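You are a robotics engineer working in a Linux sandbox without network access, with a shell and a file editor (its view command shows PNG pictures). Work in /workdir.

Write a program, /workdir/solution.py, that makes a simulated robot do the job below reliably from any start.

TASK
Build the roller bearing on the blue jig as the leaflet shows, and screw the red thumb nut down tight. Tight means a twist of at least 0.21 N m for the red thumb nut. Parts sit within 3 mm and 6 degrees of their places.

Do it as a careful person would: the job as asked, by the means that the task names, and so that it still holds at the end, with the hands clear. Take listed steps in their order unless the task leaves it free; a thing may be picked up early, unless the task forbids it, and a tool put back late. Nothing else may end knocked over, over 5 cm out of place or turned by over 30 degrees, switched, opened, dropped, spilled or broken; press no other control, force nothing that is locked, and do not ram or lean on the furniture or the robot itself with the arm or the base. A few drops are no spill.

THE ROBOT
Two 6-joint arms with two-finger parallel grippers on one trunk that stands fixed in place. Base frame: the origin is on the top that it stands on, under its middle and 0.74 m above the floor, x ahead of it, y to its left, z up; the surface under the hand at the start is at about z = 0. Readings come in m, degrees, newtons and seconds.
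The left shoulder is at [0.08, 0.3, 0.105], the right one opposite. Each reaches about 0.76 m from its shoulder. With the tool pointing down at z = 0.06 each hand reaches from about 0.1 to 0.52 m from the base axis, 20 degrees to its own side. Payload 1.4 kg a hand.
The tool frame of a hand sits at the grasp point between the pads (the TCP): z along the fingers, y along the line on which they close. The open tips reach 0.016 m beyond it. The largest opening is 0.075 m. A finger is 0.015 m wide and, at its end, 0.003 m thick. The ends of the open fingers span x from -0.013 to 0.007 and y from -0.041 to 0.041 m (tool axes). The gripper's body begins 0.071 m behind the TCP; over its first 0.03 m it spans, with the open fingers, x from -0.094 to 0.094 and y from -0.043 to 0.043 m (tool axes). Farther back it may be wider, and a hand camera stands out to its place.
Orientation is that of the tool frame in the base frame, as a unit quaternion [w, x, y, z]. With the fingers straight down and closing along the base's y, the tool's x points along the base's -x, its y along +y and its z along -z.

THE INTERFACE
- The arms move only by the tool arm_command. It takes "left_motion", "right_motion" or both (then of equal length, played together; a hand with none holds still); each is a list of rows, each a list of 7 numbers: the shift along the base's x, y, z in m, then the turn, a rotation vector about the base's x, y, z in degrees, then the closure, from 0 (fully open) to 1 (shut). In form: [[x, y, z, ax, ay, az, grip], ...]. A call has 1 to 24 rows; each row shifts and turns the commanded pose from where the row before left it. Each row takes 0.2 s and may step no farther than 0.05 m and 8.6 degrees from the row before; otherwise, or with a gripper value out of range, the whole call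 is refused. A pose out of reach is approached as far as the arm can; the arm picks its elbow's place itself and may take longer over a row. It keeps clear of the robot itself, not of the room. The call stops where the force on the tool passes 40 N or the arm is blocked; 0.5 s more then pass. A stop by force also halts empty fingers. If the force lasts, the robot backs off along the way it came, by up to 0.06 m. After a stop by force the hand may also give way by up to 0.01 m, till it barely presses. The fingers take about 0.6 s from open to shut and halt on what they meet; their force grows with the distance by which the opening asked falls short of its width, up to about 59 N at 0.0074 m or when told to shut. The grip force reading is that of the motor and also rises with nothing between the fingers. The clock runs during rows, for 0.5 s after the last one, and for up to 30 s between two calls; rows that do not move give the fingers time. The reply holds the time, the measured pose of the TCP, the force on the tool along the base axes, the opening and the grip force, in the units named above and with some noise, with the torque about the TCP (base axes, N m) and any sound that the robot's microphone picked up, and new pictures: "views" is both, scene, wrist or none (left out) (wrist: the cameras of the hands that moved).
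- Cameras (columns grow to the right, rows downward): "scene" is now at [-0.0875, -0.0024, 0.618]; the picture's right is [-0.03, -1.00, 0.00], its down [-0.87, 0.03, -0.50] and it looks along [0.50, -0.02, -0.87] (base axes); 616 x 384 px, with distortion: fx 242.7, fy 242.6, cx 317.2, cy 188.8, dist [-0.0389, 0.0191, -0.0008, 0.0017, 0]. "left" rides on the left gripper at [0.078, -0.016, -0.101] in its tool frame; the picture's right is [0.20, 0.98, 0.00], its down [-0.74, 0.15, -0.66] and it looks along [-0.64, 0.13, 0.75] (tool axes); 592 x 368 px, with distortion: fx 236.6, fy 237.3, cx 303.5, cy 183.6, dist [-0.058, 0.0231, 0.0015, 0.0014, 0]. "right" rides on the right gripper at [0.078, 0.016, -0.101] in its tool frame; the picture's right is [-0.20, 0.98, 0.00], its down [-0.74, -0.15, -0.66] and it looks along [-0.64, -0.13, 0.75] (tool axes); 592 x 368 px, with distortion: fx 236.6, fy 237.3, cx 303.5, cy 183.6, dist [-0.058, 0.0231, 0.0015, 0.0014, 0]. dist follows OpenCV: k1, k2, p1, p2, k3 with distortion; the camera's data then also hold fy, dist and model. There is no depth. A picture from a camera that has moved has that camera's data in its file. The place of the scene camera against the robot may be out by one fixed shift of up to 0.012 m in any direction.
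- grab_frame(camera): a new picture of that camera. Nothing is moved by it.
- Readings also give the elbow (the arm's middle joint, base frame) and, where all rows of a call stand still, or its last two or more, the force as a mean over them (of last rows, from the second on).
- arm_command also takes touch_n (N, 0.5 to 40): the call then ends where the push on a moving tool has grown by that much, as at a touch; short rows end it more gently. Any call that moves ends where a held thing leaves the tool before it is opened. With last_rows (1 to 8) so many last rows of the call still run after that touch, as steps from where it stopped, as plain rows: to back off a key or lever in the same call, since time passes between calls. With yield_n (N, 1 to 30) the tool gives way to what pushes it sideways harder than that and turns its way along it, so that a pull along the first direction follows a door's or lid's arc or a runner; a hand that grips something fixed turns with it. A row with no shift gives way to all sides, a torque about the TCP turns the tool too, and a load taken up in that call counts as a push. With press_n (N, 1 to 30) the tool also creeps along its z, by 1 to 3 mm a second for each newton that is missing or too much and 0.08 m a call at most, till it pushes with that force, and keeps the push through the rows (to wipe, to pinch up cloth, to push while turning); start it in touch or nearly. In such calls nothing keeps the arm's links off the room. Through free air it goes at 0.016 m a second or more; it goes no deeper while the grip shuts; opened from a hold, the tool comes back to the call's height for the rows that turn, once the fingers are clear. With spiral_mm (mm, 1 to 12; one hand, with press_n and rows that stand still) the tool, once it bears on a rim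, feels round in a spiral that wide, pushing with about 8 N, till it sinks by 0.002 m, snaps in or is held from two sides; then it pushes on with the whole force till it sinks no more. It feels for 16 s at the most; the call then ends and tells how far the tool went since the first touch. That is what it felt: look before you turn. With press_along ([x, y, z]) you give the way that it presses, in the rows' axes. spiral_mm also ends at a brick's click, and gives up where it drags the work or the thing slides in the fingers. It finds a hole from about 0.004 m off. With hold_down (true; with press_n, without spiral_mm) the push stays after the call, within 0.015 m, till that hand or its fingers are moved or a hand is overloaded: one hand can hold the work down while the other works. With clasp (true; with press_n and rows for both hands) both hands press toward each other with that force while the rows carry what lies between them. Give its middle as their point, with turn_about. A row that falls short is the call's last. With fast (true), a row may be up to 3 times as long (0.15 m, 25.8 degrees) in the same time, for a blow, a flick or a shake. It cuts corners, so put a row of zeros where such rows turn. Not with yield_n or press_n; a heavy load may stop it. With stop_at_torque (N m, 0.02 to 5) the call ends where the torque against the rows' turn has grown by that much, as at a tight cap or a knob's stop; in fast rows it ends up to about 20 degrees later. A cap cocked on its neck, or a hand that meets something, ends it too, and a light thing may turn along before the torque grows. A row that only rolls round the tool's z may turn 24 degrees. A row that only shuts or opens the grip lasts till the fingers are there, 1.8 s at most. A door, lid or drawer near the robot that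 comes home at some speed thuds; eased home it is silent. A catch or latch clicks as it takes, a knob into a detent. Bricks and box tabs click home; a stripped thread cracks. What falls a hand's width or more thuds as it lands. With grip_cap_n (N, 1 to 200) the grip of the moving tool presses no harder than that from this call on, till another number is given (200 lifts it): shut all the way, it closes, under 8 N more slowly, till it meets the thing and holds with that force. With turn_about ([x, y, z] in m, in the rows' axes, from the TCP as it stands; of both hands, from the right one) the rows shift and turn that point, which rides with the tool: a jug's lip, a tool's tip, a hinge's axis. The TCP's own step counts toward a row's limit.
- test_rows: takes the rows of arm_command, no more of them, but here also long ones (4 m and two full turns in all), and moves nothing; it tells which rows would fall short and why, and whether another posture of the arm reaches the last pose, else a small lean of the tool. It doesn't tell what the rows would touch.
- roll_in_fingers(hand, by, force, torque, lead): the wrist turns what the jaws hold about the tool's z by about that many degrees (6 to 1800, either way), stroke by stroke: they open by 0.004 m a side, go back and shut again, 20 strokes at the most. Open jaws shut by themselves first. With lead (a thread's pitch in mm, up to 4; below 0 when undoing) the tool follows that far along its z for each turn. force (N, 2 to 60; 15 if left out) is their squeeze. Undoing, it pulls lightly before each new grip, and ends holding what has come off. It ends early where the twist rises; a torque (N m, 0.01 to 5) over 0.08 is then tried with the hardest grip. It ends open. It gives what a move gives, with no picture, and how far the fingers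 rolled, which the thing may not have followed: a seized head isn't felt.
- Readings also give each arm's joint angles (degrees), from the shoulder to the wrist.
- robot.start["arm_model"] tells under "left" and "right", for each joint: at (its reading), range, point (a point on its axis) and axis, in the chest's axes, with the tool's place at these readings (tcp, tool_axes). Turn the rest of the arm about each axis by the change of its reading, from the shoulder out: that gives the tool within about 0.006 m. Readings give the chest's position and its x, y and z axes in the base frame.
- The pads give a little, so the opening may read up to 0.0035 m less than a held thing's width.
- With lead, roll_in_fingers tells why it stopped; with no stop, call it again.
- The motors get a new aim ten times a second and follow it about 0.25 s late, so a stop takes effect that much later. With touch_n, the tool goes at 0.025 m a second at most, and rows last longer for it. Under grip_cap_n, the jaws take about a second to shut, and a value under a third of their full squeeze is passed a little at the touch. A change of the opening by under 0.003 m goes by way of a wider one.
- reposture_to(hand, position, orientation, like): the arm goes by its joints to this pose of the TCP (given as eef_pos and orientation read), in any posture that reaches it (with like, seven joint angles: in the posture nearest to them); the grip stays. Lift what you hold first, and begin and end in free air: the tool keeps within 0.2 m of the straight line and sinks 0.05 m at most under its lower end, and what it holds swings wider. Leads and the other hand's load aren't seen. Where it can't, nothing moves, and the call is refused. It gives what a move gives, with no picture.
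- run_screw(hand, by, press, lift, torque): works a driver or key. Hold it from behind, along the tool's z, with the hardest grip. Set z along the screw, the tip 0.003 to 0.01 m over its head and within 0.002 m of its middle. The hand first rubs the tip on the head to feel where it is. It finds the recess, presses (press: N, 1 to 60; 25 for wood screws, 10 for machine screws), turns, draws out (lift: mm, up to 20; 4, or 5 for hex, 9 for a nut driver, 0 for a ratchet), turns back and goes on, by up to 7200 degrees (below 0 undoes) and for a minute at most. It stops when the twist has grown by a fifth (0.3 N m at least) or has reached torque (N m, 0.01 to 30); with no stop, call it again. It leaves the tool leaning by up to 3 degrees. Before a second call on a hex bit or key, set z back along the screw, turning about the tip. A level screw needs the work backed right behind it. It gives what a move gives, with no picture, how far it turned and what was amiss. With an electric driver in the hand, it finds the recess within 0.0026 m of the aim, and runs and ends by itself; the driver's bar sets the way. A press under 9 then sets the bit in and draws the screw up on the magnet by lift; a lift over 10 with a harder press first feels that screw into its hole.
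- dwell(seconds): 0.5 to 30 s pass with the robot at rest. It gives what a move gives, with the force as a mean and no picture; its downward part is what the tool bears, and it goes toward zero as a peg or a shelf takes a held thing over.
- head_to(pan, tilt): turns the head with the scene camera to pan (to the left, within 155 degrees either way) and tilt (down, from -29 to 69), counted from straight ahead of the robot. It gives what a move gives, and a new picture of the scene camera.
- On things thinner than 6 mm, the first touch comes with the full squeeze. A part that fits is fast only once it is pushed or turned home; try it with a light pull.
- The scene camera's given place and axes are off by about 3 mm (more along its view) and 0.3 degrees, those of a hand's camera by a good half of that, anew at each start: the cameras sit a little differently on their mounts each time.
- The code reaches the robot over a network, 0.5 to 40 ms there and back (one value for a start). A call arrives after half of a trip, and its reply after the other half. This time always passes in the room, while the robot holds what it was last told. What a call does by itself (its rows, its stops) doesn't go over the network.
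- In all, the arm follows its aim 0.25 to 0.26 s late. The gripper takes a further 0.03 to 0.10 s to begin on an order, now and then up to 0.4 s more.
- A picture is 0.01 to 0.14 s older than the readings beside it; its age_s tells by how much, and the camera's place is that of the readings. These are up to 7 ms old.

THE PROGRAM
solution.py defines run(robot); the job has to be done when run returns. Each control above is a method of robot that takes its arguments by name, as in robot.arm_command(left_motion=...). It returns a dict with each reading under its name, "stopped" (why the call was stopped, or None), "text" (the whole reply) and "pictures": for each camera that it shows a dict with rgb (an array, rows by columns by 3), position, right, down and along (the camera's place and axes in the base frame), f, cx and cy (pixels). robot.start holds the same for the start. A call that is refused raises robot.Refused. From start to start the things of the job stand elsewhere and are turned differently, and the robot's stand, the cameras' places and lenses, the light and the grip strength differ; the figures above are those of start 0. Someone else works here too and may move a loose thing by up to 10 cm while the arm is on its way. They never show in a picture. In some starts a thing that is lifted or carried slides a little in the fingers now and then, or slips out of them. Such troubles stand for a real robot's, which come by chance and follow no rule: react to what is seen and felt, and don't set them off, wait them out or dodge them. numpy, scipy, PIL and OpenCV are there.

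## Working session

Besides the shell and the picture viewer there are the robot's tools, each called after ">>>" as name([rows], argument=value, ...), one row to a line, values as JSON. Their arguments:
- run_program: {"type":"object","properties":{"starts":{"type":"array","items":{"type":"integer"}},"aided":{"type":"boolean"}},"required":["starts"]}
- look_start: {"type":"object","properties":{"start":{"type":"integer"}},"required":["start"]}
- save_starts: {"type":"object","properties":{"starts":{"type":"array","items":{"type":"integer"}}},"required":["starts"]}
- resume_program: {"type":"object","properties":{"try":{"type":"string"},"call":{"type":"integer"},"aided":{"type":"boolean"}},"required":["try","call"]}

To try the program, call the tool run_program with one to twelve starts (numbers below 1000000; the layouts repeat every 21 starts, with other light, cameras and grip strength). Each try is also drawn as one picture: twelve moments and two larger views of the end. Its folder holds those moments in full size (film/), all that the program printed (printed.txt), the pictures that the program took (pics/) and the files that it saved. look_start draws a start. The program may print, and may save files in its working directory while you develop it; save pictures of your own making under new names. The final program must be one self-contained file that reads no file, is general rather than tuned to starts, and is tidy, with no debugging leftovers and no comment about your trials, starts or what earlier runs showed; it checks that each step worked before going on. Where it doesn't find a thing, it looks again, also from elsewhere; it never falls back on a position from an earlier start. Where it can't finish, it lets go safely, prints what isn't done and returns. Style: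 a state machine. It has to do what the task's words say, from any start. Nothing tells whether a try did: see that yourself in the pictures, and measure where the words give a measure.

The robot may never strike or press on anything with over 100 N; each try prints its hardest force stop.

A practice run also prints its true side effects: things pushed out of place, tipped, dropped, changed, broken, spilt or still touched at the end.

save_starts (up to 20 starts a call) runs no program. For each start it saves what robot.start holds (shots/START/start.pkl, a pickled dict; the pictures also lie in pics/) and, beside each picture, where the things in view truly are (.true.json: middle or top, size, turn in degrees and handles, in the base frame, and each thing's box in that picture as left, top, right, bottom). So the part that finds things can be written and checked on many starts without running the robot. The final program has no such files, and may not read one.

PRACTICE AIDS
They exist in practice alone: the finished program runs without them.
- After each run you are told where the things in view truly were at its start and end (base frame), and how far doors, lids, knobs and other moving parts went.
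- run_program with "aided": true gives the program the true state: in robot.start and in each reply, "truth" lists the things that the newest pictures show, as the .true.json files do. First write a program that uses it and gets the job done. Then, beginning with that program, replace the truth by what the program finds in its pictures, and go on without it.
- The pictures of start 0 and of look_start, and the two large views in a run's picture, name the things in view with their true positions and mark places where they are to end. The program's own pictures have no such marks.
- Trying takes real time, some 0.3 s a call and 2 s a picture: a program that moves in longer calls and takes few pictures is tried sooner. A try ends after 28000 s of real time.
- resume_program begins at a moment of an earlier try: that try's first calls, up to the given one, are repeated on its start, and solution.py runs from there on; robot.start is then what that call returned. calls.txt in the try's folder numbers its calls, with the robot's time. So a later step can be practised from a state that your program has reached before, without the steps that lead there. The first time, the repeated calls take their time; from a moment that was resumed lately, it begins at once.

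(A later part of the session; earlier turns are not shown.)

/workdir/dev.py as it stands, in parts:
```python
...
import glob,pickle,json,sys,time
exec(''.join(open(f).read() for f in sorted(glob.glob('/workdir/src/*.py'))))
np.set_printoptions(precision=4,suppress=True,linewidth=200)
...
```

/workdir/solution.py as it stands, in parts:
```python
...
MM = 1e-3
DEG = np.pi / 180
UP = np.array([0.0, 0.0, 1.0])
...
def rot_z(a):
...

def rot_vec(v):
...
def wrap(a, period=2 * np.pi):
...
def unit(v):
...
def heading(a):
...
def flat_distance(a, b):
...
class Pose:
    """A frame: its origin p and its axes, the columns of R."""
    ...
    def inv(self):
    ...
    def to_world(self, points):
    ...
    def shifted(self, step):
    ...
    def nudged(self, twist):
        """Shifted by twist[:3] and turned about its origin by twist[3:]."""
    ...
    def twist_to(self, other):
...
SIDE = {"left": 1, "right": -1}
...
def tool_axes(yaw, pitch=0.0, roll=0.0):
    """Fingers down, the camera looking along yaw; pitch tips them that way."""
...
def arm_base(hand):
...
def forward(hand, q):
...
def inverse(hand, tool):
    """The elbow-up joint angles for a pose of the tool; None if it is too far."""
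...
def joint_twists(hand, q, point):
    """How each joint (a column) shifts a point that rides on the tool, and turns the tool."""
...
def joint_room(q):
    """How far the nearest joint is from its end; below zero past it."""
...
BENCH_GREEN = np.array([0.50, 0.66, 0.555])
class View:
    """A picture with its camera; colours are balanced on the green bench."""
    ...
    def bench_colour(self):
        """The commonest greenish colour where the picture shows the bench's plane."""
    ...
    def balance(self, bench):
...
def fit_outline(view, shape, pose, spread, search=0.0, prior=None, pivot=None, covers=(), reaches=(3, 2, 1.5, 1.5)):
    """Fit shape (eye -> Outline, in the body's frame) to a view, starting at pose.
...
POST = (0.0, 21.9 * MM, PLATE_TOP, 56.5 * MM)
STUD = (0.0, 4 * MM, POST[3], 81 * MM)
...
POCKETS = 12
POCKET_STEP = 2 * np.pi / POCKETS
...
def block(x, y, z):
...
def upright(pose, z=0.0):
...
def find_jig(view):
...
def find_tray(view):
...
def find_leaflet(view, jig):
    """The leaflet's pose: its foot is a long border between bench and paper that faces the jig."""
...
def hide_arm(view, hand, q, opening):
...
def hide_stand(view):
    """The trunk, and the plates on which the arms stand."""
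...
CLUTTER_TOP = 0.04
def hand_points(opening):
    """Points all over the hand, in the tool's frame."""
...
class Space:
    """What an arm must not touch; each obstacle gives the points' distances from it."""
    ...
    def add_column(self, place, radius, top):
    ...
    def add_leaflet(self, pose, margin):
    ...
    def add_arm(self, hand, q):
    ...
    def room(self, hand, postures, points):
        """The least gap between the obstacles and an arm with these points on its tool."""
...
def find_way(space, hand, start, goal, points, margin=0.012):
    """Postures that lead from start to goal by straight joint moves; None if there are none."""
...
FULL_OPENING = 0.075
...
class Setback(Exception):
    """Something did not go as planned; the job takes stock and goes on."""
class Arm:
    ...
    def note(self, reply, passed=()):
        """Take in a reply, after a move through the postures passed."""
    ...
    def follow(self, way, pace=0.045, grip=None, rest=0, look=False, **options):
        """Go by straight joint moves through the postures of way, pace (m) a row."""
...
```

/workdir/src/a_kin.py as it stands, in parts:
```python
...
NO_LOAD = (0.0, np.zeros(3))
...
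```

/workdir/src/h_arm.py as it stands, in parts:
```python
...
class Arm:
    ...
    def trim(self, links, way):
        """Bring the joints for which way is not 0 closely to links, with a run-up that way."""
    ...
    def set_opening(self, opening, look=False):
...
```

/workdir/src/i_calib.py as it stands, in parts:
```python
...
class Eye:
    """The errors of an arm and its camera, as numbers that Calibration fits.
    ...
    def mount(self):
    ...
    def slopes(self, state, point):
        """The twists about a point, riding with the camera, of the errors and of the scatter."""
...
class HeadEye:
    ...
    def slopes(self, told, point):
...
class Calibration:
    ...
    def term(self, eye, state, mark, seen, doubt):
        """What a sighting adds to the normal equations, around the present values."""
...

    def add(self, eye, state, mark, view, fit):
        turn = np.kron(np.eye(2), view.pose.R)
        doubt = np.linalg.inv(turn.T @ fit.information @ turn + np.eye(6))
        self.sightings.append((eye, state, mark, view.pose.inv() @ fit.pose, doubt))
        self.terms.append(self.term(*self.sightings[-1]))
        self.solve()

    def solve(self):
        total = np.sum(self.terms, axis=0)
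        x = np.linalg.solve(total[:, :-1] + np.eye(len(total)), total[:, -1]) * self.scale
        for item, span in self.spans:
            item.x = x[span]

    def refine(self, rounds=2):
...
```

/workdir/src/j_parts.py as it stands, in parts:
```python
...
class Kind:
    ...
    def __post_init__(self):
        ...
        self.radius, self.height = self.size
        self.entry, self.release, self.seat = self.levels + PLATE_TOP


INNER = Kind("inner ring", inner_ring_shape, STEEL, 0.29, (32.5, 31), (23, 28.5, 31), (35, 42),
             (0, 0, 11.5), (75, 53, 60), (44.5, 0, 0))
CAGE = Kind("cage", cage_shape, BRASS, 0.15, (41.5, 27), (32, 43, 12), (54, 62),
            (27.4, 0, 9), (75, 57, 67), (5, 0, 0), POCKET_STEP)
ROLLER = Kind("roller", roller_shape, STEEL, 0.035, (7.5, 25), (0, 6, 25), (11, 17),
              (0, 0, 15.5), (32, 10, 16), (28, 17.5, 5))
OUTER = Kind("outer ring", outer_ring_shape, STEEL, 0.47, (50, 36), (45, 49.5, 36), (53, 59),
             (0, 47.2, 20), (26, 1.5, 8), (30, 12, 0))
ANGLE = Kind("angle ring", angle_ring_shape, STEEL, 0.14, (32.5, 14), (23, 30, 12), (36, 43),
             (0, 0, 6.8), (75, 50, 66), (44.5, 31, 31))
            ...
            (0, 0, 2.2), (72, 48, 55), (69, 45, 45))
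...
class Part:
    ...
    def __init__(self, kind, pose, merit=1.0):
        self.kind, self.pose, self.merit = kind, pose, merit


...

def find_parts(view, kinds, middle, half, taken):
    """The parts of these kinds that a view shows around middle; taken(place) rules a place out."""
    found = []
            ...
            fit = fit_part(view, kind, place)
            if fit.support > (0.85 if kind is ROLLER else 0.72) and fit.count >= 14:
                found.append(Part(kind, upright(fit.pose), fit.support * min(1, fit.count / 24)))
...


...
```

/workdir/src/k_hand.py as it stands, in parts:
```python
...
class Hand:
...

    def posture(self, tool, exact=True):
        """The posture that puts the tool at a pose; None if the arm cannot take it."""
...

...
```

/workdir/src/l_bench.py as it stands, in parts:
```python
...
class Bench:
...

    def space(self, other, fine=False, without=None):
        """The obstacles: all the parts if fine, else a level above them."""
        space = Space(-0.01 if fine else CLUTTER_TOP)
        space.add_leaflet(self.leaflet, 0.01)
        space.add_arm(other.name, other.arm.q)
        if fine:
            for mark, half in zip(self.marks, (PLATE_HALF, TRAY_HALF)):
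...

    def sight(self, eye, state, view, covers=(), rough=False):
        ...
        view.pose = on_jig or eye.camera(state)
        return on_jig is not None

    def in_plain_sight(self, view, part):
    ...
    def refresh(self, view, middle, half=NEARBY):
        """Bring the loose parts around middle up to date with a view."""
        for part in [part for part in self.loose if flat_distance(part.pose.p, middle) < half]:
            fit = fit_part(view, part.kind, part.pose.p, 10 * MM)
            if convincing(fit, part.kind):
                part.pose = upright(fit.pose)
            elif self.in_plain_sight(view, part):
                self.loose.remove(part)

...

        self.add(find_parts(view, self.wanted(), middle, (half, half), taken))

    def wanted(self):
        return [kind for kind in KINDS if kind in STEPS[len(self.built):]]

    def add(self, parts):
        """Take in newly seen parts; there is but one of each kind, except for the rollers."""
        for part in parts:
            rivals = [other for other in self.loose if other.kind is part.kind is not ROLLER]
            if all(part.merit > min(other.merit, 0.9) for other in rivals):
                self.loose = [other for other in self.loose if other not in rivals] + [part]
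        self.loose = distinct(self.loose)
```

View /workdir/v/a.png

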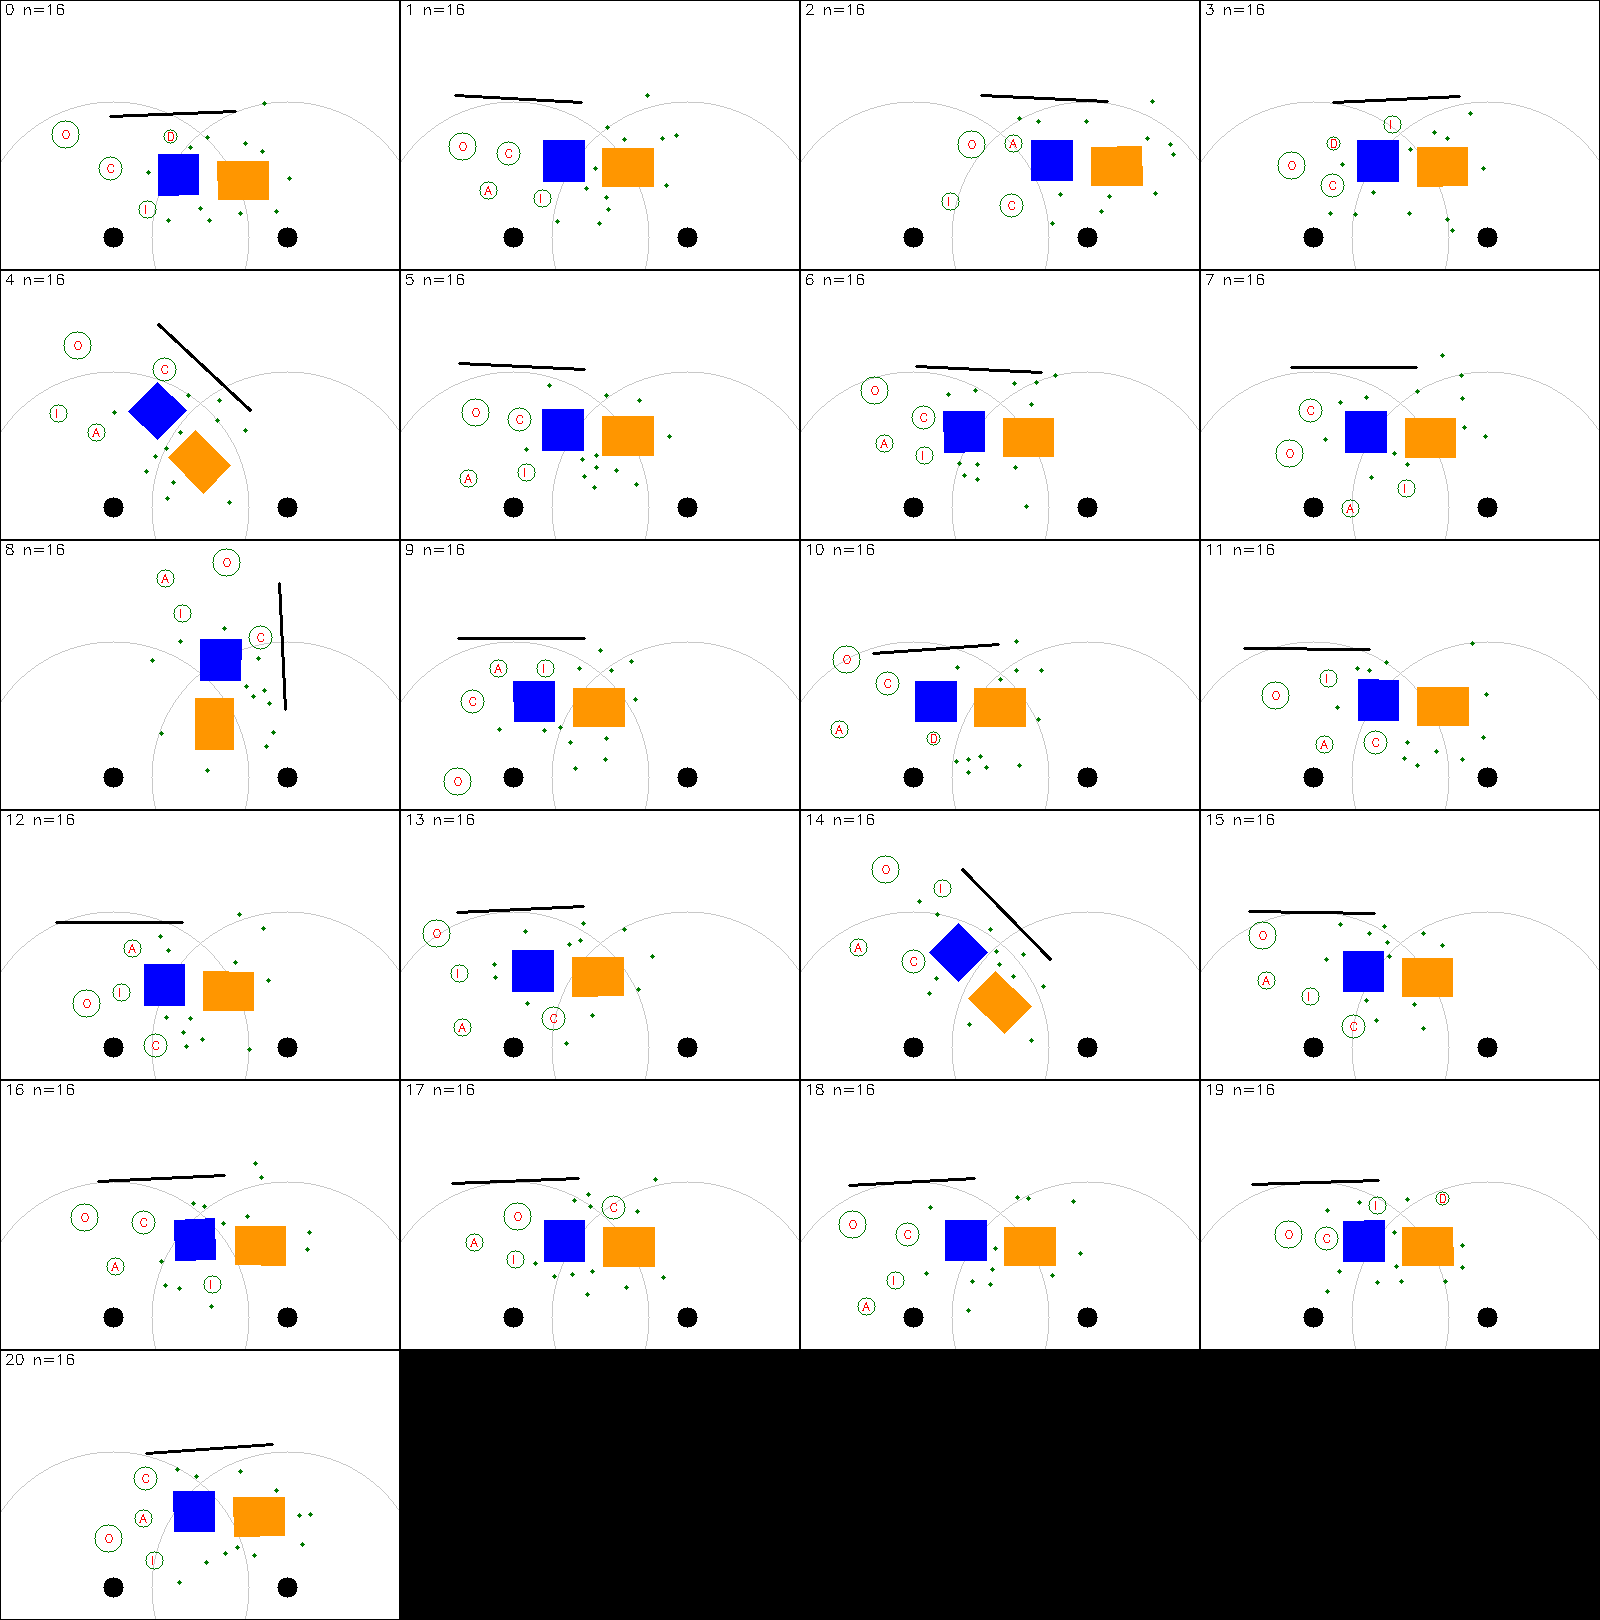

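```bash
cd /workdir && cat > src/m_plan.py <<'EOF'


# --------------------------------------------------------------------------
# Choosing hands, grips and places
# --------------------------------------------------------------------------

CARRY_LEVEL = CLUTTER_TOP + 0.015
OVER_STUD = STUD[3] + 0.012
YAWS = np.arange(0, 360, 15) * DEG
PITCHES = np.array([0, 5, -5, 10, -10, 15, -15, 22, -22, 30, 40, 50]) * DEG
PITCH_COST, DETOUR_COST = 1 / (8 * DEG), 2.0
LET_GO = 6 * MM


def park_posture(name):
    swing = SIDE[name] * 100 * DEG
    return inverse(name, Pose(arm_base(name) * [1, 1, 0] + heading(swing) * 0.28 + UP * 0.15, tool_axes(swing, 10 * DEG)))


@dataclass(eq=False)
class Stand:
    """Where a hand takes or leaves a part: the part's pose, and the posture high above."""

    pose: Pose
    above: np.ndarray
    cost: float


@dataclass(eq=False)
class Move:
    """A part's way to the jig or, if spot is given, to a better place on the bench."""

    hand: Hand
    part: Part
    grip: Pose
    pick: Stand
    cost: float
    spot: np.ndarray = None


def cheapest(options):
    return min(filter(None, options), key=lambda option: option.cost, default=None)


def best_stand(hand, space, poses, grip, opening, rise, least, dislike=lambda pose: 0.0):
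    """Of the poses of a part held by grip, the one that the hand serves best; None if none."""
    options, points = [], hand_points(opening)
    for pose in poses:
        q = hand.posture(pose @ grip, exact=False)
        if q is not None:
            cramped = max(0.0, 1 - joint_room(q) / (6 * DEG))
            options.append((0.1 * q[5] ** 2 + 0.3 * cramped + dislike(pose), pose, q))
    best = None
    for cost, pose, q in sorted(options, key=lambda option: option[0]):
        if best and cost > best.cost:
            break
        tool = pose @ grip
        gap = space.gap(tool.to_world(points) + UP * np.array([0, 0.012, 0.03])[:, None, None]).min()
        cost += 2 * max(0.0, 1 - gap / (2.5 * least))
        if gap > least and (best is None or cost < best.cost):
            above = hand.raised(tool, rise, exact=False)
            if above is not None and space.room(hand.name, [q, above], points[points[:, 2] < -0.06]) > 0.01:
                best = Stand(pose, above, cost)
    return best


def yaws_of(kind, yaw):
    return yaw + np.arange(0, 2 * np.pi - 0.01, kind.turn) if kind.turn else YAWS


def grips_of(kind):
    for pitch in PITCHES:
        for side in (1, -1) if kind.pinch[1] else (1,):
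            yield abs(pitch) * PITCH_COST, grip_pose(kind, pitch, side)


class Planner:
    """Works out how the parts get from the bench to the jig."""

    def __init__(self, bench, hands):
        self.bench, self.hands = bench, hands

    @property
    def builder(self):
        return min(self.hands, key=lambda hand: flat_distance(arm_base(hand.name), self.bench.jig.p))

    def other(self, hand):
        return next(other for other in self.hands if other is not hand)

    def space(self, hand, fine=False, without=None):
        """The obstacles for a hand; it works among the parts only while the other is parked."""
        space, other = self.bench.space(fine, without), self.other(hand)
        space.add_arm(other.name, park_posture(other.name) if fine else other.arm.q)
        return space

    def taking(self, hand, part, pose, grip, near=None):
        """The stand for taking a part that is at pose, turned about like near if that is given."""
        yaws = yaws_of(part.kind, pose.yaw)
        yaws = yaws if near is None else [min(yaws, key=lambda yaw: abs(wrap(yaw - near.yaw)))]
        return best_stand(hand, self.space(hand, True, part), [Pose(pose.p, rot_z(yaw)) for yaw in yaws], grip,
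                          part.kind.widths[0], CARRY_LEVEL, 3 * MM if near is None else 1.5 * MM)

    def leaving(self, hand, part, spot, grip):
        return best_stand(hand, self.space(hand, True, part), [Pose(spot, rot_z(yaw)) for yaw in YAWS], grip,
                          part.kind.widths[2] + LET_GO, CARRY_LEVEL, 3 * MM)

    def entering(self, hand, kind, grip):
        """The stand for building a part in; its pose is the one at which the part enters."""
        jig = self.bench.jig
        place = jig.to_world(self.bench.seat(kind) * [1, 1, 0] + UP * kind.entry)
        out = unit((place - jig.p) * [1, 1, 0]) * (kind is ROLLER)
        return best_stand(hand, self.space(hand, True), [Pose(place, rot_z(yaw)) for yaw in yaws_of(kind, jig.yaw)], grip,
                          kind.widths[2] + LET_GO, OVER_STUD - kind.entry, 1.5 * MM,
                          lambda pose: 0.4 * (out @ out - pose.R[:, 0] @ out))

    def entries(self, kind):
        """(cost, hand, grip) of the ways to build a part in, cheapest first."""
        found = []
        for hand in self.hands:
            for cost, grip in grips_of(kind):
                stand = self.entering(hand, kind, grip)
                found += [(cost + stand.cost, hand, grip)] if stand else []
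        return sorted(found, key=lambda entry: entry[0])

    def direct(self, entries, parts, limit, pose=None):
        """The cheapest move, under limit, of one of the parts straight to the jig."""
        best = None
        for cost, hand, grip in entries:
            for part in parts:
                pick = cost < limit and self.taking(hand, part, pose or part.pose, grip)
                if pick and cost + pick.cost < limit:
                    best = Move(hand, part, grip, pick, cost + pick.cost)
                    limit = best.cost - 0.1
        return best

    def spots(self, part):
        """Free places on the bench for a part, those that suit the builder first."""
        grid = block(np.arange(0.12, 0.56, 0.015), np.arange(-0.6, 0.6, 0.015), [4 * MM])
        space = self.bench.space(True, part, floor=-1.0)
        for name in SIDE:
            space.add_column(arm_base(name), 0.12, 0.1)
        space.add_leaflet(self.bench.leaflet, 0.07)
        free = space.gap(grid) - part.kind.radius
        reach = np.hypot(*(grid - arm_base(self.builder.name))[:, :2].T)
        cost = np.maximum(0, 1 - free / 0.04) * 2 + ((reach - 0.3) / 0.17) ** 4
        keep = (free > 0.02) & (reach > 0.18) & (reach < 0.48)
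        return grid[keep] * [1, 1, 0], cost[keep]

    def relay(self, part, hands):
        """The cheapest move of a part to a spot from which it goes to the jig with ease."""
        spots, costs = self.spots(part)
        best = None
        for hand in hands:
            for cost, grip in grips_of(part.kind):
                pick = (best is None or cost / 4 < best.cost) and self.taking(hand, part, part.pose, grip)
                if not pick:
                    continue
                reach = spots - arm_base(hand.name)
                fits = [k for k in np.argsort(costs + np.hypot(*(spots - part.pose.p)[:, :2].T))
                        if hand.raised(Pose(spots[k], rot_z(np.arctan2(reach[k, 1], reach[k, 0]))) @ grip, 0.0, False) is not None]
                for k in fits[:12:3]:
                    stand = self.leaving(hand, part, spots[k], grip)
                    if stand:
                        best = cheapest([best, Move(hand, part, grip, pick, cost / 4 + pick.cost + stand.cost + costs[k], spots[k])])
                        break
        return best

    def next_move(self, busy):
        """The next move; the hand that is busy brings over what it can before it makes way."""
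        kind = self.bench.next_kind
        parts = [part for part in self.bench.loose if part.kind is kind]
        entries = self.entries(kind)
        if not entries:
            return None
        limit = entries[0][0] + DETOUR_COST
        mine = self.direct([entry for entry in entries if entry[1] is busy], parts, limit)
        if mine:
            return mine
        stranded = [part for part in parts if not part.brought and not self.direct(entries, [part], limit)]
        if busy is not self.builder:
            for part in stranded:
                move = self.relay(part, [busy])
                if move and (move.cost < 2 or len(stranded) == len(parts)):
                    return move
        return (self.direct(entries, parts, limit) or next(filter(None, (self.relay(part, self.hands) for part in stranded)), None)
                or self.direct(entries, parts, np.inf))

    def sighting_postures(self, hand, count):
        """Postures from which the hand's camera sees the marks, chosen to tell most about the arm."""
        space, points, options = self.space(hand), hand_points(FULL_OPENING), []
        for mark in self.bench.marks:
            out = unit((mark.pose.p - arm_base(hand.name)) * [1, 1, 0])
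            for yaw, lean, tilt, distance in np.array(np.meshgrid((-90, -45, 0, 45, 90), (0, 25), (-12, 12), (0.2, 0.29))).reshape(4, -1).T:
                R = rot_vec((np.cross(out, UP) * lean + out * tilt) * DEG) @ tool_axes(np.arctan2(out[1], out[0]) + yaw * DEG)
                q = inverse(hand.name, Pose(mark.pose.p - R @ hand.eye.mount.to_world(UP * distance), R))
                if joint_room(q) > 3 * DEG and space.room(hand.name, [q], points) > 0.025:
                    slope = hand.eye.slopes((q, np.zeros(6), NO_LOAD), mark.pose.p)[0] * Eye.DOUBT
                    options.append((q, slope / np.repeat([2 * MM * distance / 0.2, 0.5 * DEG], 3)[:, None]))
        known, chosen = np.eye(len(Eye.DOUBT)), []
        while options and len(chosen) < count:
            q, slope = options.pop(np.argmax([np.linalg.slogdet(known + s.T @ s)[1] for _, s in options]))
            known += slope.T @ slope
            chosen.append(q)
        return sorted(chosen, key=lambda q: q[5])
EOF
cat > src/n_job.py <<'EOF'


# --------------------------------------------------------------------------
# The job
# --------------------------------------------------------------------------

HOVER = 6 * MM
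SURVEY_PANS = (0, 45, -45)
NUT_TORQUE = 0.3
MOST_SETBACKS = 4


class Job:
    """The state machine: each state is a method that returns the next one."""

    def __init__(self, robot):
        self.robot = robot
        self.hands = [Hand(robot, name) for name in SIDE]
        self.hand = self.bench = self.planner = self.move = self.stand = None
        self.calibrated, self.setbacks, self.surveys = [], 0, 0

    def run(self, state):
        while state:
            try:
                state = state()
            except (Setback, self.robot.Refused) as setback:
                print("Setback:", setback)
                state = self.recover

    # ---- looking and travelling ------------------------------------------

    def scene(self, reply):
        view = View(reply["pictures"]["scene"])
        colour = view.bench_colour()
        view.balance(BENCH_GREEN if colour is None else colour)
        hide_stand(view)
        for hand in self.hands:
            hide_arm(view, hand.name, hand.arm.q, hand.arm.opening)
        return view

    def look(self, rough=False):
        """The working hand's last picture, with its camera's pose checked against the jig."""
        hand = self.hand
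        view, state = hand.view(), hand.arm.state
        covers = [(hand.eye.tool(*state) @ hand.held, hand.part.kind.tube)] if hand.part else []
        self.bench.sight(hand.eye, state, view, covers, rough)
        hand.bias = view.pose @ hand.eye.camera(state).inv()
        return view

    def travel(self, hand, goal, opening=None, settle=1, look=False, margin=0.012):
        points = np.vstack([hand.points(), hand.points(opening)])
        way = find_way(self.planner.space(hand), hand.name, hand.arm.links, goal, points, margin)
        if way is None:
            raise Setback(f"no free way for the {hand.name} arm")
        hand.bias = Pose()
        hand.arm.follow([(q, BRISK) for q in way], opening, settle, look, learn=settle > 1)

    def park(self, hand):
        if np.abs(hand.arm.q - park_posture(hand.name)).max() > 5 * DEG:
            self.travel(hand, park_posture(hand.name), FULL_OPENING, settle=0)

    def use(self, hand):
        """Make hand the working one; at its first use its arm is calibrated."""
        self.park(self.planner.other(hand))
        self.hand = hand
        if hand not in self.calibrated:
            for q in self.planner.sighting_postures(hand, 6):
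                self.travel(hand, q, FULL_OPENING, settle=3, look=True, margin=0.025)
                hand.check_mount()
                self.look(rough=True)
                self.bench.calibration.refine()
            self.calibrated.append(hand)
        return hand

    # ---- states ----------------------------------------------------------

    def begin(self):
        view = self.scene(self.robot.start)
        jig = find_jig(view)
        self.bench = Bench(jig, find_tray(view), find_leaflet(view, jig), [hand.eye for hand in self.hands])
        self.planner = Planner(self.bench, self.hands)
        for hand in self.hands:
            hand.check_mount()
        return self.survey

    def survey(self):
        bench = self.bench
        for hand in self.hands:
            self.park(hand)
        views = [self.scene(self.robot.head_to(pan=pan, tilt=62)) for pan in SURVEY_PANS]
        if not self.surveys:
            bench.leaflet = find_leaflet(views[0], bench.jig) or bench.leaflet
            bench.sight(bench.head, views[0].told, views[0], rough=True)
            self.use(self.planner.builder)
            bench.leaflet = upright(bench.leaflet.shifted(bench.head.x[:3]))
        self.surveys += 1
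        bench.loose = []
        for view in views:
            bench.sight(bench.head, view.told, view)
            bench.add(find_parts(view, bench.wanted(), (0.42, 0.0), (0.52, 0.8), bench.taken))
        return self.choose

    def choose(self):
        self.move = self.planner.next_move(self.hand)
        if self.move is None:
            return self.survey if self.surveys < 3 else self.give_up
        return self.approach

    def approach(self):
        move, hand = self.move, self.use(self.move.hand)
        part, expected = move.part, move.part.pose.p
        self.travel(hand, move.pick.above, part.kind.widths[0], settle=2, look=True)
        if part not in self.bench.refresh(self.look(), expected):
            self.bench.forget(part)
            return self.choose
        move.pick = self.planner.taking(hand, part, part.pose, move.grip, move.pick.pose)
        return self.grasp if move.pick and flat_distance(expected, part.pose.p) < 0.015 else self.choose

    def grasp(self):
        move, hand = self.move, self.hand
        part, kind, tool = move.part, move.part.kind, move.pick.pose @ move.grip
        hand.arm.follow(hand.shaft(tool, CARRY_LEVEL, 0.0, GENTLE), settle=2)
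        if np.linalg.norm(hand.tool.p - tool.p) > 1.5 * MM:
            hand.arm.follow([(hand.raised(tool, 0.0), GENTLE)], settle=2)
        if np.linalg.norm(hand.tool.p - tool.p) > 4 * MM:
            raise Setback(f"the fingers did not get down beside the {kind.name}")
        hand.arm.set_opening(0.0, look=True)
        if not kind.widths[1] < hand.arm.opening < kind.widths[2]:
            raise Setback(f"the fingers missed the {kind.name}")
        self.bench.forget(part)
        view = self.look()
        pose = move.pick.pose.shifted(hand.tool.R[:, 1] * ((hand.tool.p - tool.p) @ hand.tool.R[:, 1]))
        fit = fit_outline(view, kind.shape, pose, np.array([1.5 * MM, 1.5 * MM, 0.5 * MM, 0.003, 0.003, 0.03 if kind.turn else 1e-4]))
        hand.hold(part, hand.tool.inv() @ (fit.pose if fit.support > 0.6 else pose))
        hand.width = hand.arm.opening
        hand.arm.follow(hand.shaft(hand.tool, 0.0, CARRY_LEVEL, GENTLE), settle=1, learn=False)
        return self.carry if move.spot is None else self.set_down

    def set_down(self):
        hand, part = self.hand, self.hand.part
        stand = self.planner.leaving(hand, part, self.move.spot, hand.held.inv()) or self.planner.leaving(hand, part, self.move.spot, self.move.grip)
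        self.travel(hand, stand.above, settle=2, look=True)
        self.bench.refresh(self.look(), stand.pose.p)
        tool = stand.pose @ hand.held.inv()
        hand.arm.follow(hand.shaft(tool, CARRY_LEVEL, 6 * MM, GENTLE) + hand.shaft(tool, 6 * MM, -2 * MM, SLOW), settle=2, learn=False)
        part.pose, part.brought = upright(hand.tool @ hand.held), True
        self.let_go(CARRY_LEVEL, 2 * LET_GO)
        self.bench.loose.append(part)
        return self.choose

    def let_go(self, rise, wider=LET_GO, look=False):
        hand = self.hand
        hand.hold(None, None)
        hand.arm.follow([(hand.arm.links, BRISK)], settle=0)
        hand.arm.set_opening(min(hand.width + wider, FULL_OPENING))
        hand.arm.follow(hand.shaft(hand.tool, 0.0, rise, GENTLE), settle=2 * look, look=look, learn=False)

    def carry(self):
        hand, kind = self.hand, self.hand.part.kind
        self.stand = self.planner.entering(hand, kind, hand.held.inv()) or self.planner.entering(hand, kind, self.move.grip)
        self.travel(hand, self.stand.above, settle=2, look=True)
        self.watch()
        return self.line_up

    def watch(self):
        """Measure the part in the fingers and those on the jig in the last picture."""
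        hand = self.hand
        view = self.look()
        hand.watch_held(view)
        self.bench.watch_built(view, [(hand.tool @ hand.held, hand.part.kind.tube)])

    def entry(self):
        """The pose at which the held part enters its place."""
        kind = self.hand.part.kind
        return Pose(self.bench.jig.to_world(self.bench.seat(kind) * [1, 1, 0] + UP * kind.entry), self.stand.pose.R)

    def line_up(self):
        hand = self.hand
        tool = self.entry() @ hand.held.inv()
        height = (hand.tool @ hand.held).p[2] - self.entry().p[2]
        hover = hand.raised(tool, 0.0)
        hover[1] += HOVER / joint_twists(hand.name, hover, self.entry().p)[2, 1]
        hand.arm.follow(hand.shaft(tool, height, HOVER, GENTLE)[:-1] + [(hover, GENTLE)], settle=3, look=True)
        for _ in range(4):
            self.watch()
            turn = hand.swung(hand.tool @ hand.held, self.entry().p) * [0, 0, 0, 1, 1, 0]
            off = np.abs(turn) * np.linalg.norm(joint_twists(hand.name, hand.arm.q, self.entry().p)[:2], axis=0)
            if np.linalg.norm(off) < 0.3 * MM:
                break
            hand.arm.trim(hand.arm.links + turn, np.where(off > 0.15 * MM, np.where(hand.arm.side < 0, -1, 1), 0))
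        return self.insert

    def insert(self):
        hand, kind = self.hand, self.hand.part.kind
        entry = self.entry()
        tool = Pose(entry.p, (hand.tool @ hand.held).R) @ hand.held.inv()
        depth = kind.entry - kind.release + (2 * MM if kind.release == kind.seat else 0)
        start = hand.arm.links + hand.swung(hand.tool @ hand.held, entry.p - UP * 2 * MM) * [0, 1, 0, 0, 0, 0]
        first = min(depth, 12 * MM)
        hand.arm.follow([(start, SLOW)] + (hand.shaft(tool, -2 * MM, -first, SLOW) if first > 3 * MM else []), settle=2, look=True, learn=False)
        if first > 3 * MM and (hand.tool @ hand.held).p[2] > entry.p[2] - 3 * MM:
            raise Setback(f"the {kind.name} did not go in")
        if depth > first:
            hand.arm.follow(hand.shaft(tool, -first, -depth, GENTLE), settle=2, learn=False)
        return self.screw if kind is NUT else self.release

    def release(self):
        hand, part = self.hand, self.hand.part
        pose = self.bench.jig.inv() @ hand.tool @ hand.held
        seat = self.bench.seat(part.kind)
        self.let_go(OVER_STUD - pose.p[2] - part.kind.pinch[2], look=True)
        part.pose = Pose(seat, rot_z(wrap(pose.yaw, np.pi / 2) if part.kind is not CAGE else wrap(pose.yaw, POCKET_STEP)))
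        self.bench.built.append(part)
        self.bench.watch_built(self.look(), [])
        return self.choose

    def screw(self):
        hand = self.hand
        for _ in range(5):
            reply = self.robot.roll_in_fingers(hand=hand.name, by=1800, force=15, torque=NUT_TORQUE, lead=1.25)
            hand.arm.note(reply)
            print(reply["text"][-700:])
            self.robot.grab_frame(camera=hand.name)
        return None

    def recover(self):
        return None

    def give_up(self):
        print("Not done:", ", ".join(kind.name for kind in STEPS[len(self.bench.built):]))


def run(robot):
    job = Job(robot)
    job.run(job.begin)
EOF
python3 - <<'EOF'
def sub(f,a,b,n=1):
    s=open(f).read(); assert a in s,(f,a); open(f,'w').write(s.replace(a,b) if n==0 else s.replace(a,b,n))
sub('src/l_bench.py','''    def space(self, other, fine=False, without=None):
        """The obstacles: all the parts if fine, else a level above them."""
        space = Space(-0.01 if fine else CLUTTER_TOP)
        space.add_leaflet(self.leaflet, 0.01)
        space.add_arm(other.name, other.arm.q)
''','''    def space(self, fine=False, without=None, floor=-0.01):
        """The obstacles: all the parts if fine, else a level above them."""
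        space = Space(floor if fine else CLUTTER_TOP)
        space.add_leaflet(self.leaflet, 0.01)
''')
sub('src/l_bench.py','''        for part in [part for part in self.loose if flat_distance(part.pose.p, middle) < half]:''','''        seen = []
        for part in [part for part in self.loose if flat_distance(part.pose.p, middle) < half]:''')
sub('src/l_bench.py','''                part.pose = upright(fit.pose)
''','''                part.pose = upright(fit.pose)
                seen.append(part)
''')
sub('src/l_bench.py','''(half, half), taken))
''','''(half, half), taken))
        return seen

    def forget(self, part):
        self.loose = [other for other in self.loose if other is not part]

    def watch_built(self, view, covers):
        """Follow the small shifts of the inner ring and the cage on the jig."""
        for part in self.built[:2] if len(self.built) <= 2 + POCKETS else []:
            pose = self.jig @ part.pose
            spread = np.array([0.5 * MM, 0.5 * MM, 0.1 * MM, 1e-3, 1e-3, 2 * DEG if part.kind.turn else 1e-4])
            fit = fit_outline(view, part.kind.shape, pose, spread, reaches=(2.5, 1.5, 1.5),
                              covers=covers + [(self.jig, POST), (self.jig, STUD)] + [c for c in self.covers(part) if c[1] is not CAGE.tube])
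            if fit.support > 0.6 and fit.count > 25:
                part.pose = upright(self.jig.inv() @ fit.pose, part.pose.p[2])
''')
sub('src/l_bench.py','''Bring the loose parts around middle up to date with a view."""''','''Bring the loose parts around middle up to date with a view; returns the known ones in it."""''')
sub('src/l_bench.py','''        return on_jig is not None
''','')
sub('src/j_parts.py','''        self.entry, self.release''','''        self.tube = (max(self.face[0] - 1 * MM, 0.0), self.radius, 0.0, self.height)
        self.entry, self.release''')
sub('src/j_parts.py','''self.kind, self.pose, self.merit = kind, pose, merit''','''self.kind, self.pose, self.merit, self.brought = kind, pose, merit, False''')
sub('src/j_parts.py','''            if fit.support > (0.85 if kind is ROLLER else 0.72) and fit.count >= 14:''','''            if convincing(fit, kind):''')
sub('src/j_parts.py','''def find_parts(''','''def convincing(fit, kind):
    return fit.support > (0.85 if kind is ROLLER else 0.72) and fit.count >= 14


def find_parts(''')
sub('src/i_calib.py','''    def add(self, eye, state, mark, view, fit):
''','''    def add(self, eye, state, mark, view, fit):
        """Take in a sighting; returns the likeliest pose of the camera at that moment."""
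''')
sub('src/i_calib.py','''        self.terms.append(self.term(*self.sightings[-1]))
        self.solve()
''','''        self.terms.append(self.term(*self.sightings[-1]))
        self.solve()
        camera = eye.camera(state)
        seen = camera @ view.pose.inv() @ fit.pose
        scatter = eye.slopes(state, seen.p)[1]
        scatter = 4 * scatter @ scatter.T
        miss = scatter @ np.linalg.solve(scatter + turn @ doubt @ turn.T, seen.twist_to(mark.pose))
        return Pose(seen.p).nudged(miss) @ Pose(-seen.p) @ camera
''')
sub('src/k_hand.py','''    def posture(self''','''    def watch_held(self, view):
        """Measure the part in the fingers anew, since it may sag or slide."""
        tool, kind = self.tool, self.part.kind
        spread = np.kron(np.eye(2), tool.R) * [0.5 * MM, 0.2 * MM, 0.5 * MM, (2 if kind is OUTER else 0.2) * DEG, 1 * DEG, 0.2 * DEG]
        fit = fit_outline(view, kind.shape, tool @ self.held, spread, pivot=tool.to_world(PAD), reaches=(3, 2, 1.5, 1.5))
        if fit.support > 0.7 and kind is not ROLLER:
            self.held = tool.inv() @ fit.pose

    def posture(self''')
EOF
cat > exp/hook.py <<'EOF'


# ======================= development hook (not part of the final program) =======================
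import io, os, pickle, sys, time, traceback
np.set_printoptions(precision=2, suppress=True, linewidth=200)
_G = globals()
_LOG = open('trace.txt', 'w')
_S = {'calls': 0, 'robot': None, 'job': None, 'views': 0, 'reply': None, 'fits': [], 'state': ''}
def log(*a):
    r = _S['reply']; print(f"[{_S['calls']:3d} {r['time_s'] if r else 0:6.1f}]", *a, file=_LOG, flush=True)
class _Pk(pickle.Pickler):
    def persistent_id(self, o):
        if o is _S['robot']: return 'robot'
        if isinstance(o, (type, type(log), Kind)):
            for k, v in _G.items():
                if v is o and getattr(o, '__module__', __name__) == __name__: return k
        if isinstance(o, dict) and 'pictures' in o and o is not _S['reply']: return ('small', {k: v for k, v in o.items() if k not in ('pictures', 'truth', 'text')})
class _Up(pickle.Unpickler):
    def persistent_load(self, k): return _S['robot'] if k == 'robot' else k[1] if isinstance(k, tuple) else _G[k]
class _Robot:
    def __init__(self, r): self._r = r; self.start = r.start; self.Refused = r.Refused
    def __getattr__(self, name):
        f = getattr(self._r, name)
        def call(*a, **k):
            t = time.time(); r = f(*a, **k); _S['calls'] += 1
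            if 'time_s' in r: _S['reply'] = r
            h = k.get('hand') or ('left' if 'left_motion' in k else 'right' if 'right_motion' in k else None)
            if h and h + '_eef_pos' in r:
                log('   ', name, h, len(k.get(h + '_motion', [])), 'p', np.array(r[h + '_eef_pos']) * 1e3, 'w %.1f' % (r[h + '_gripper_width'] * 1e3), 'F', r[h + '_ft_force'], 'T', r[h + '_ft_torque'][2],
                    *(['STOP', r['stopped']] if r.get('stopped') else []), *[(x, r[x]) for x in r if 'sound' in x or 'heard' in x], '%.1fs' % (time.time() - t))
            else: log('   ', name, k)
            return r
        return call
def _wrap(cls, name, after=None, before=None):
    f = getattr(cls, name) if cls else _G[name]
    def g(*a, **k):
        b = before(*a, **k) if before else None
        r = f(*a, **k)
        if after: after(r, b, *a, **k)
        return r
    g.__name__ = name
    setattr(cls, name, g) if cls else _G.__setitem__(name, g)
def _fit(r, b, view, shape, pose, *a, **k):
    who = sys._getframe(2).f_code.co_name
    if who in ('fit_part', 'find_slab', 'find_leaflet') and not (who == 'fit_part' and sys._getframe(3).f_code.co_name == 'refresh' and _S['job'].move and flat_distance(pose.p, _S['job'].move.part.pose.p) < 0.005): return
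    d = pose.twist_to(r.pose); nm = getattr(shape, '__name__', '?')
    if r.count or who != 'sight': log('      fit', who, nm, 'sup %.2f n %d' % (r.support, r.count), 'd', d[:3] * 1e3, d[3:] / DEG)
    view.__dict__.setdefault('fits', []).append((who, nm, pose, r.pose, view.pose, r.support))
def _flush():
    for n, view, extra in _S['fits']:
        with open(f'view{n:03d}.pkl', 'wb') as f:
            d = {k: v for k, v in view.__dict__.items() if k not in ('raw', 'rgb', 'hidden')}
            d['raw8'] = cv2.imencode('.png', (view.raw * 255).round().astype(np.uint8))[1]; d['hid8'] = cv2.imencode('.png', view.hidden)[1]
            d['gain'] = view.rgb.sum((0, 1)) / view.raw.sum((0, 1)); d.update(extra); _Pk(f).dump(d)
    _S['fits'] = []
def _look(view, b, job, *a, **k):
    h = job.hand; n = _S['calls']; _flush()
    _S['fits'].append((n, view, dict(hand=h.name, state=h.arm.state, tool=h.tool, held=h.held, kind=h.part and h.part.kind, jig=job.bench.jig, opening=h.arm.opening, phase=_S['state'],
                                     built=[(p.kind, p.pose) for p in job.bench.built], truth=_S['reply'].get('truth'))))
    m = h.eye.tool(*h.arm.state).twist_to(h.tool); log('      look bias', m[:3] * 1e3, m[3:] / DEG)
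def _swung(r, b, hand, pose, goal):
    log('      swung', r[[1, 3, 4]] / DEG, 'part-goal', (pose.p - goal) * 1e3, 'tilt', pose.R[:2, 2] / DEG, 'q', hand.arm.q / DEG)
def _follow(r, b, arm, legs, *a, **k):
    log('      miss', (arm.links - legs[-1][0]) / DEG, 'mm', (forward(arm.name, arm.links).p - forward(arm.name, legs[-1][0]).p) * 1e3)
def _trim(r, b, arm, links, way): log('      trim', way, 'miss', (arm.links - links) / DEG)
def _move(m, b, *a):
    log('   move', m and (m.hand.name, m.part.kind.name, m.part.pose.p * 1e3, 'pitch %.0f' % (np.arcsin(m.grip.R[0, 2]) / DEG), 'cost %.2f' % m.cost, 'q', m.pick.above / DEG, 'spot', m.spot), 'cpu %.1f' % (time.process_time() - b))
def _hold(r, b, hand, part, held):
    if part: log('      held', held.p * 1e3, held.R[:, 2] / DEG, 'vs plan', (held @ _S['job'].move.grip).p * 1e3)
_wrap(None, 'fit_outline', _fit); _wrap(Job, 'look', _look); _wrap(Hand, 'swung', _swung); _wrap(Arm, 'follow', _follow); _wrap(Arm, 'trim', _trim)
_wrap(Planner, 'next_move', _move, lambda *a: time.process_time()); _wrap(Hand, 'hold', _hold)
def _state(name):
    f = getattr(Job, name)
    def g(self):
        _flush(); _S['state'] = name; b = self.bench
        log('==', name, len(b.built) if b else '', *([[(p.kind.name[:3], *(p.pose.p[:2] * 1e3).round().astype(int).tolist()) for p in b.loose]] if b and _S.get('last') == 'survey' else []))
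        if name == 'choose' and b.built: log('   built', [(p.kind.name[:3], p.pose.p[:2] * 1e3, round(p.pose.yaw / DEG, 1)) for p in b.built[:2]], 'jig', b.jig.p * 1e3, round(b.jig.yaw / DEG, 1))
        _S['last'] = name
        if name in SAVE:
            with open(f"job{_S['calls']:03d}.pkl", 'wb') as fh: _Pk(fh).dump((self, name, _S['calls']))
        if STOP and STOP(self, name): log('hook stop'); return None
        return f(self)
    g.__name__ = name; setattr(Job, name, g)
_src = open(__file__).read() if '__file__' in _G else ''
for _n in STATES: _state(_n)
_print = print
def print(*a, **k):
    if 'file' not in k: log('PRINT', *a)
    _print(*a, **k)
def run(robot):
    _S['robot'] = robot = _Robot(robot); _S['reply'] = robot.start
    try:
        if RESUME:
            job, name, _S['calls'] = _Up(open(RESUME, 'rb')).load()
            for k, v in Job(robot).__dict__.items(): job.__dict__.setdefault(k, v)
            for h, fresh in zip(job.hands, Job(robot).hands):
                for k, v in fresh.__dict__.items(): h.__dict__.setdefault(k, v)
                for k, v in fresh.arm.__dict__.items(): h.arm.__dict__.setdefault(k, v)
            name = RESUME_STATE or name
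        else: job, name = Job(robot), 'begin'
        _S['job'] = job; job.run(getattr(job, name))
    except Exception:
        log(traceback.format_exc()); _print(traceback.format_exc()[-900:])
    _flush(); log('end'); _print('calls', _S['calls'], 'built', len(_S['job'].bench.built))
EOF
cat > build.py <<'EOF'
"""python3 build.py [final] [resume=runs/x/jobN.pkl] [state=name] [stop=expr] [extra=file]"""
import sys,glob,re
o=dict(a.split('=',1) if '=' in a else (a,1) for a in sys.argv[1:])
s=''.join(open(f).read() for f in sorted(glob.glob('/workdir/src/*.py')))
if 'final' not in o:
    job=s[s.index('# ---- states'):]; states=[n for n in re.findall(r'    def (\w+)\(self\):',job) if re.search(r'self\.%s\b(?!\()'%n,s) or n=='begin']
    if 'extra' in o: s+=open(o['extra']).read()
    s+=f"\nSTATES={states!r}\nSAVE=('choose','carry','line_up','insert','screw','recover','grasp','set_down','release')\nRESUME={('/workdir/'+o['resume']) if 'resume' in o else None!r}\nRESUME_STATE={o.get('state')!r}\nSTOP={'lambda job,name: '+o['stop'] if 'stop' in o else None}\n"+open('/workdir/exp/hook.py').read()
    print(states)
compile(s,'solution.py','exec'); open('/workdir/solution.py','w').write(s); print(len(s.splitlines()),'lines')
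EOF
cat > exp/p1.py <<'EOF'
import sys; sys.path.insert(0,'/workdir')
from dev import *
NAMES={'bearing roller':ROLLER,'ribbed inner ring':INNER,'brass cage':CAGE,'wide outer ring':OUTER,'clamp disc':DISC,'thin angle ring':ANGLE,'red thumb nut':NUT}
class R: pass
def sim(i,verbose=False):
    rb=R(); rb.start=start(i); hands=[Hand(rb,n) for n in SIDE]
    jig,tray,lf,T=pickle.load(open(f'shots/{i}/lay.pkl','rb'))
    b=Bench(jig,tray,lf,[h.eye for h in hands]); b.loose=[Part(NAMES[t['name']],Pose([*t['centre'][:2],0],rot_z(t['yaw']*DEG))) for t in T]
    pl=Planner(b,hands); out=[]; t0=time.process_time()
    for h in hands: h.arm.q=park_posture(h.name)
    out.append('S%d,%d'%tuple(len(pl.sighting_postures(h,6)) for h in hands)); busy=pl.builder
    while b.next_kind and len(out)<45:
        k=b.next_kind
        if not any(p.kind is k for p in b.loose):
            e=pl.entries(k); out.append('(%s%s)'%(k.name[0],'%.0f'%(np.arcsin(e[0][2].R[0,2])/DEG) if e else 'X')); b.built.append(Part(k,Pose(b.seat(k)))); continue
        m=pl.next_move(busy)
        if m is None: p=[p for p in b.loose if p.kind is k][0]; out.append('FAIL:%s%s'%(k.name,p.pose.p[:2])); b.forget(p); b.built.append(Part(k,Pose(b.seat(k)))); continue
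        busy=m.hand; pitch=np.arcsin(m.grip.R[0,2])/DEG; tag=m.hand.name[0].upper()+k.name[0]+('%.0f'%pitch if abs(pitch)>1 else '')
        q0=m.hand.arm.q; w=find_way(pl.space(m.hand),m.hand.name,q0,m.pick.above,hand_points(0.075)); m.hand.arm.q=m.pick.above; m.hand.hold(m.part,m.grip.inv())
        st=pl.entering(m.hand,k,m.grip) if m.spot is None else pl.leaving(m.hand,m.part,m.spot,m.grip)
        w2=find_way(pl.space(m.hand),m.hand.name,m.pick.above,st.above,m.hand.points(k.widths[2])); m.hand.hold(None,None); m.hand.arm.q=st.above; pl.other(m.hand).arm.q=park_posture(pl.other(m.hand).name)
        tag+='!'*(w is None)+'?'*(w2 is None)
        if m.spot is None: b.forget(m.part); m.part.pose=Pose(b.seat(k)); b.built.append(m.part); out.append(tag)
        else: m.part.pose=Pose(m.spot); m.part.brought=True; out.append(tag+'>')
        if verbose: print(tag,m.cost,m.spot,m.pick.above/DEG,st.above/DEG)
    print(i,' '.join(out),'%.0fs'%(time.process_time()-t0),flush=True)
if __name__=='__main__':
    for i in map(int,sys.argv[1:]): sim(i,len(sys.argv)==2)
EOF
export OMP_NUM_THREADS=1 OPENBLAS_NUM_THREADS=1; (python3 exp/p1.py $(seq 0 10) > /tmp/a.txt 2>&1 &); python3 exp/p1.py $(seq 11 20) > /tmp/b.txt 2>&1; sleep 20; cat /tmp/a.txt /tmp/b.txt
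```

```text
0 S6,6 Li Lc Lr Lr Lr Lr Lr Lr Lr Rr Rr10 Rr Rr Lr40!?> Lr Lo (a0) Lc (t0) 20s
1 S6,6 Li Lc Lr Lr Lr Lr Lr Lr Lr Lr Rr-5> Rr> Rr> Rr> Lr!? Lr Lr Lr Lo La (c0) (t0) 16s
2 S2,6 Ri Rc Rr Rr Rr Rr Rr Rr Rr Rr Rr Rr-5 Rr-10 FAIL:roller[ 0.151 -0.349] Ro Ra (c0) (t0) 19s
3 S6,6 Li Lc Lr Lr Lr Lr Lr Lr Lr Rr Rr15 Rr Rr Rr30> Lr Lo (a0) Lc (t0) 16s
4 S6,6 Li Lc Lr Lr Lr Lr Lr Lr Lr Lr Lr Lr Lr Lr-5 Lo-5 La (c0) (t0) 10s
5 S6,6 Li-10 Lc Lr Lr Lr Lr Lr Lr Lr Lr Lr Lr Rr-5? Rr-10 Lo La (c0) (t0) 12s
6 S6,6 Li Lc Lr Lr Lr Lr Lr Lr Lr Lr Lr-10 Rr5 Rr-5 Rr-5 Lo La (c0) (t0) 12s
7 S6,6 Li Lc Lr Lr Lr Lr Lr Lr Lr-10 Rr Rr22> Rr> Rr> Rr> Lr? Lr Lr Lr Lo La (c0) (t0) 16s
8 S6,6 Li40> Ri Rc5 Rr-5 Rr Rr Rr Rr15 Rr Rr Rr Rr22 Lr15?> Lr-15> Lr> Rr Rr Rr FAIL:outer ring[ 0.802 -0.09 ] FAIL:angle ring[0.748 0.12 ] (c0) (t0) 17s
9 S6,6 Li Lc Lr Lr Lr Lr Lr Lr Lr Lr Lr Lr Lr-5 Rr> Lr Lo La (c0) (t0) 9s
10 S6,6 (i0) Lc Lr Lr Lr Lr Lr Lr Lr Lr Lr Lr Rr22> Rr> Lr Lr Lo La Lc (t0) 9s
11 S6,6 Li Lc Lr Lr Lr Lr Lr Lr Lr Lr Rr15 Rr Rr Lr30> Lr Lo La-15 (c0) (t0) 19s
12 S6,6 Li Lc Lr Lr Lr Lr Lr Lr Lr Lr-15 Rr15 Rr Rr Rr-22> Rr Lo La (c0) (t0) 16s
13 S6,6 Li Lc Lr Lr Lr Lr Lr Lr Lr Lr Lr Lr Rr> Rr> Lr Lr Lo La (c0) (t0) 12s
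14 S6,6 Li22> Li Lc Lr Lr Lr Lr Lr Lr Lr Lr Lr Lr Lr Lr Lo40> Lo La (c0) (t0) 12s
15 S6,6 Li Lc Lr Lr Lr Lr Lr Lr Lr Lr Lr Lr Lr-10 Rr-5 Lo La (c0) (t0) 12s
16 S6,6 Li Lc Lr Lr Lr Lr Lr Lr Lr Rr Rr5 Rr Rr Rr-10 Lo La (c0) (t0) 12s
17 S6,6 Li Lc Lr Lr Lr Lr Lr Lr Lr Lr Lr Lr-10 Rr-5? Rr-5 Lo La (c0) (t0) 12s
18 S6,6 Li Lc Lr Lr Lr Lr Lr Lr Lr Lr Rr> Rr> Rr> Rr> Lr Lr Lr Lr Lo La (c0) (t0) 15s
19 S6,6 Li Lc Lr Lr Lr Lr Lr Lr Lr Lr Lr-5 Rr5 Rr-5 Rr40> Lr Lo (a0) Rc-10 (t0) 16s
20 S6,6 Li Lc Lr Lr Lr Lr Lr Lr Lr Rr Rr5 Rr Rr Rr Lo La (c0) (t0) 12s
```

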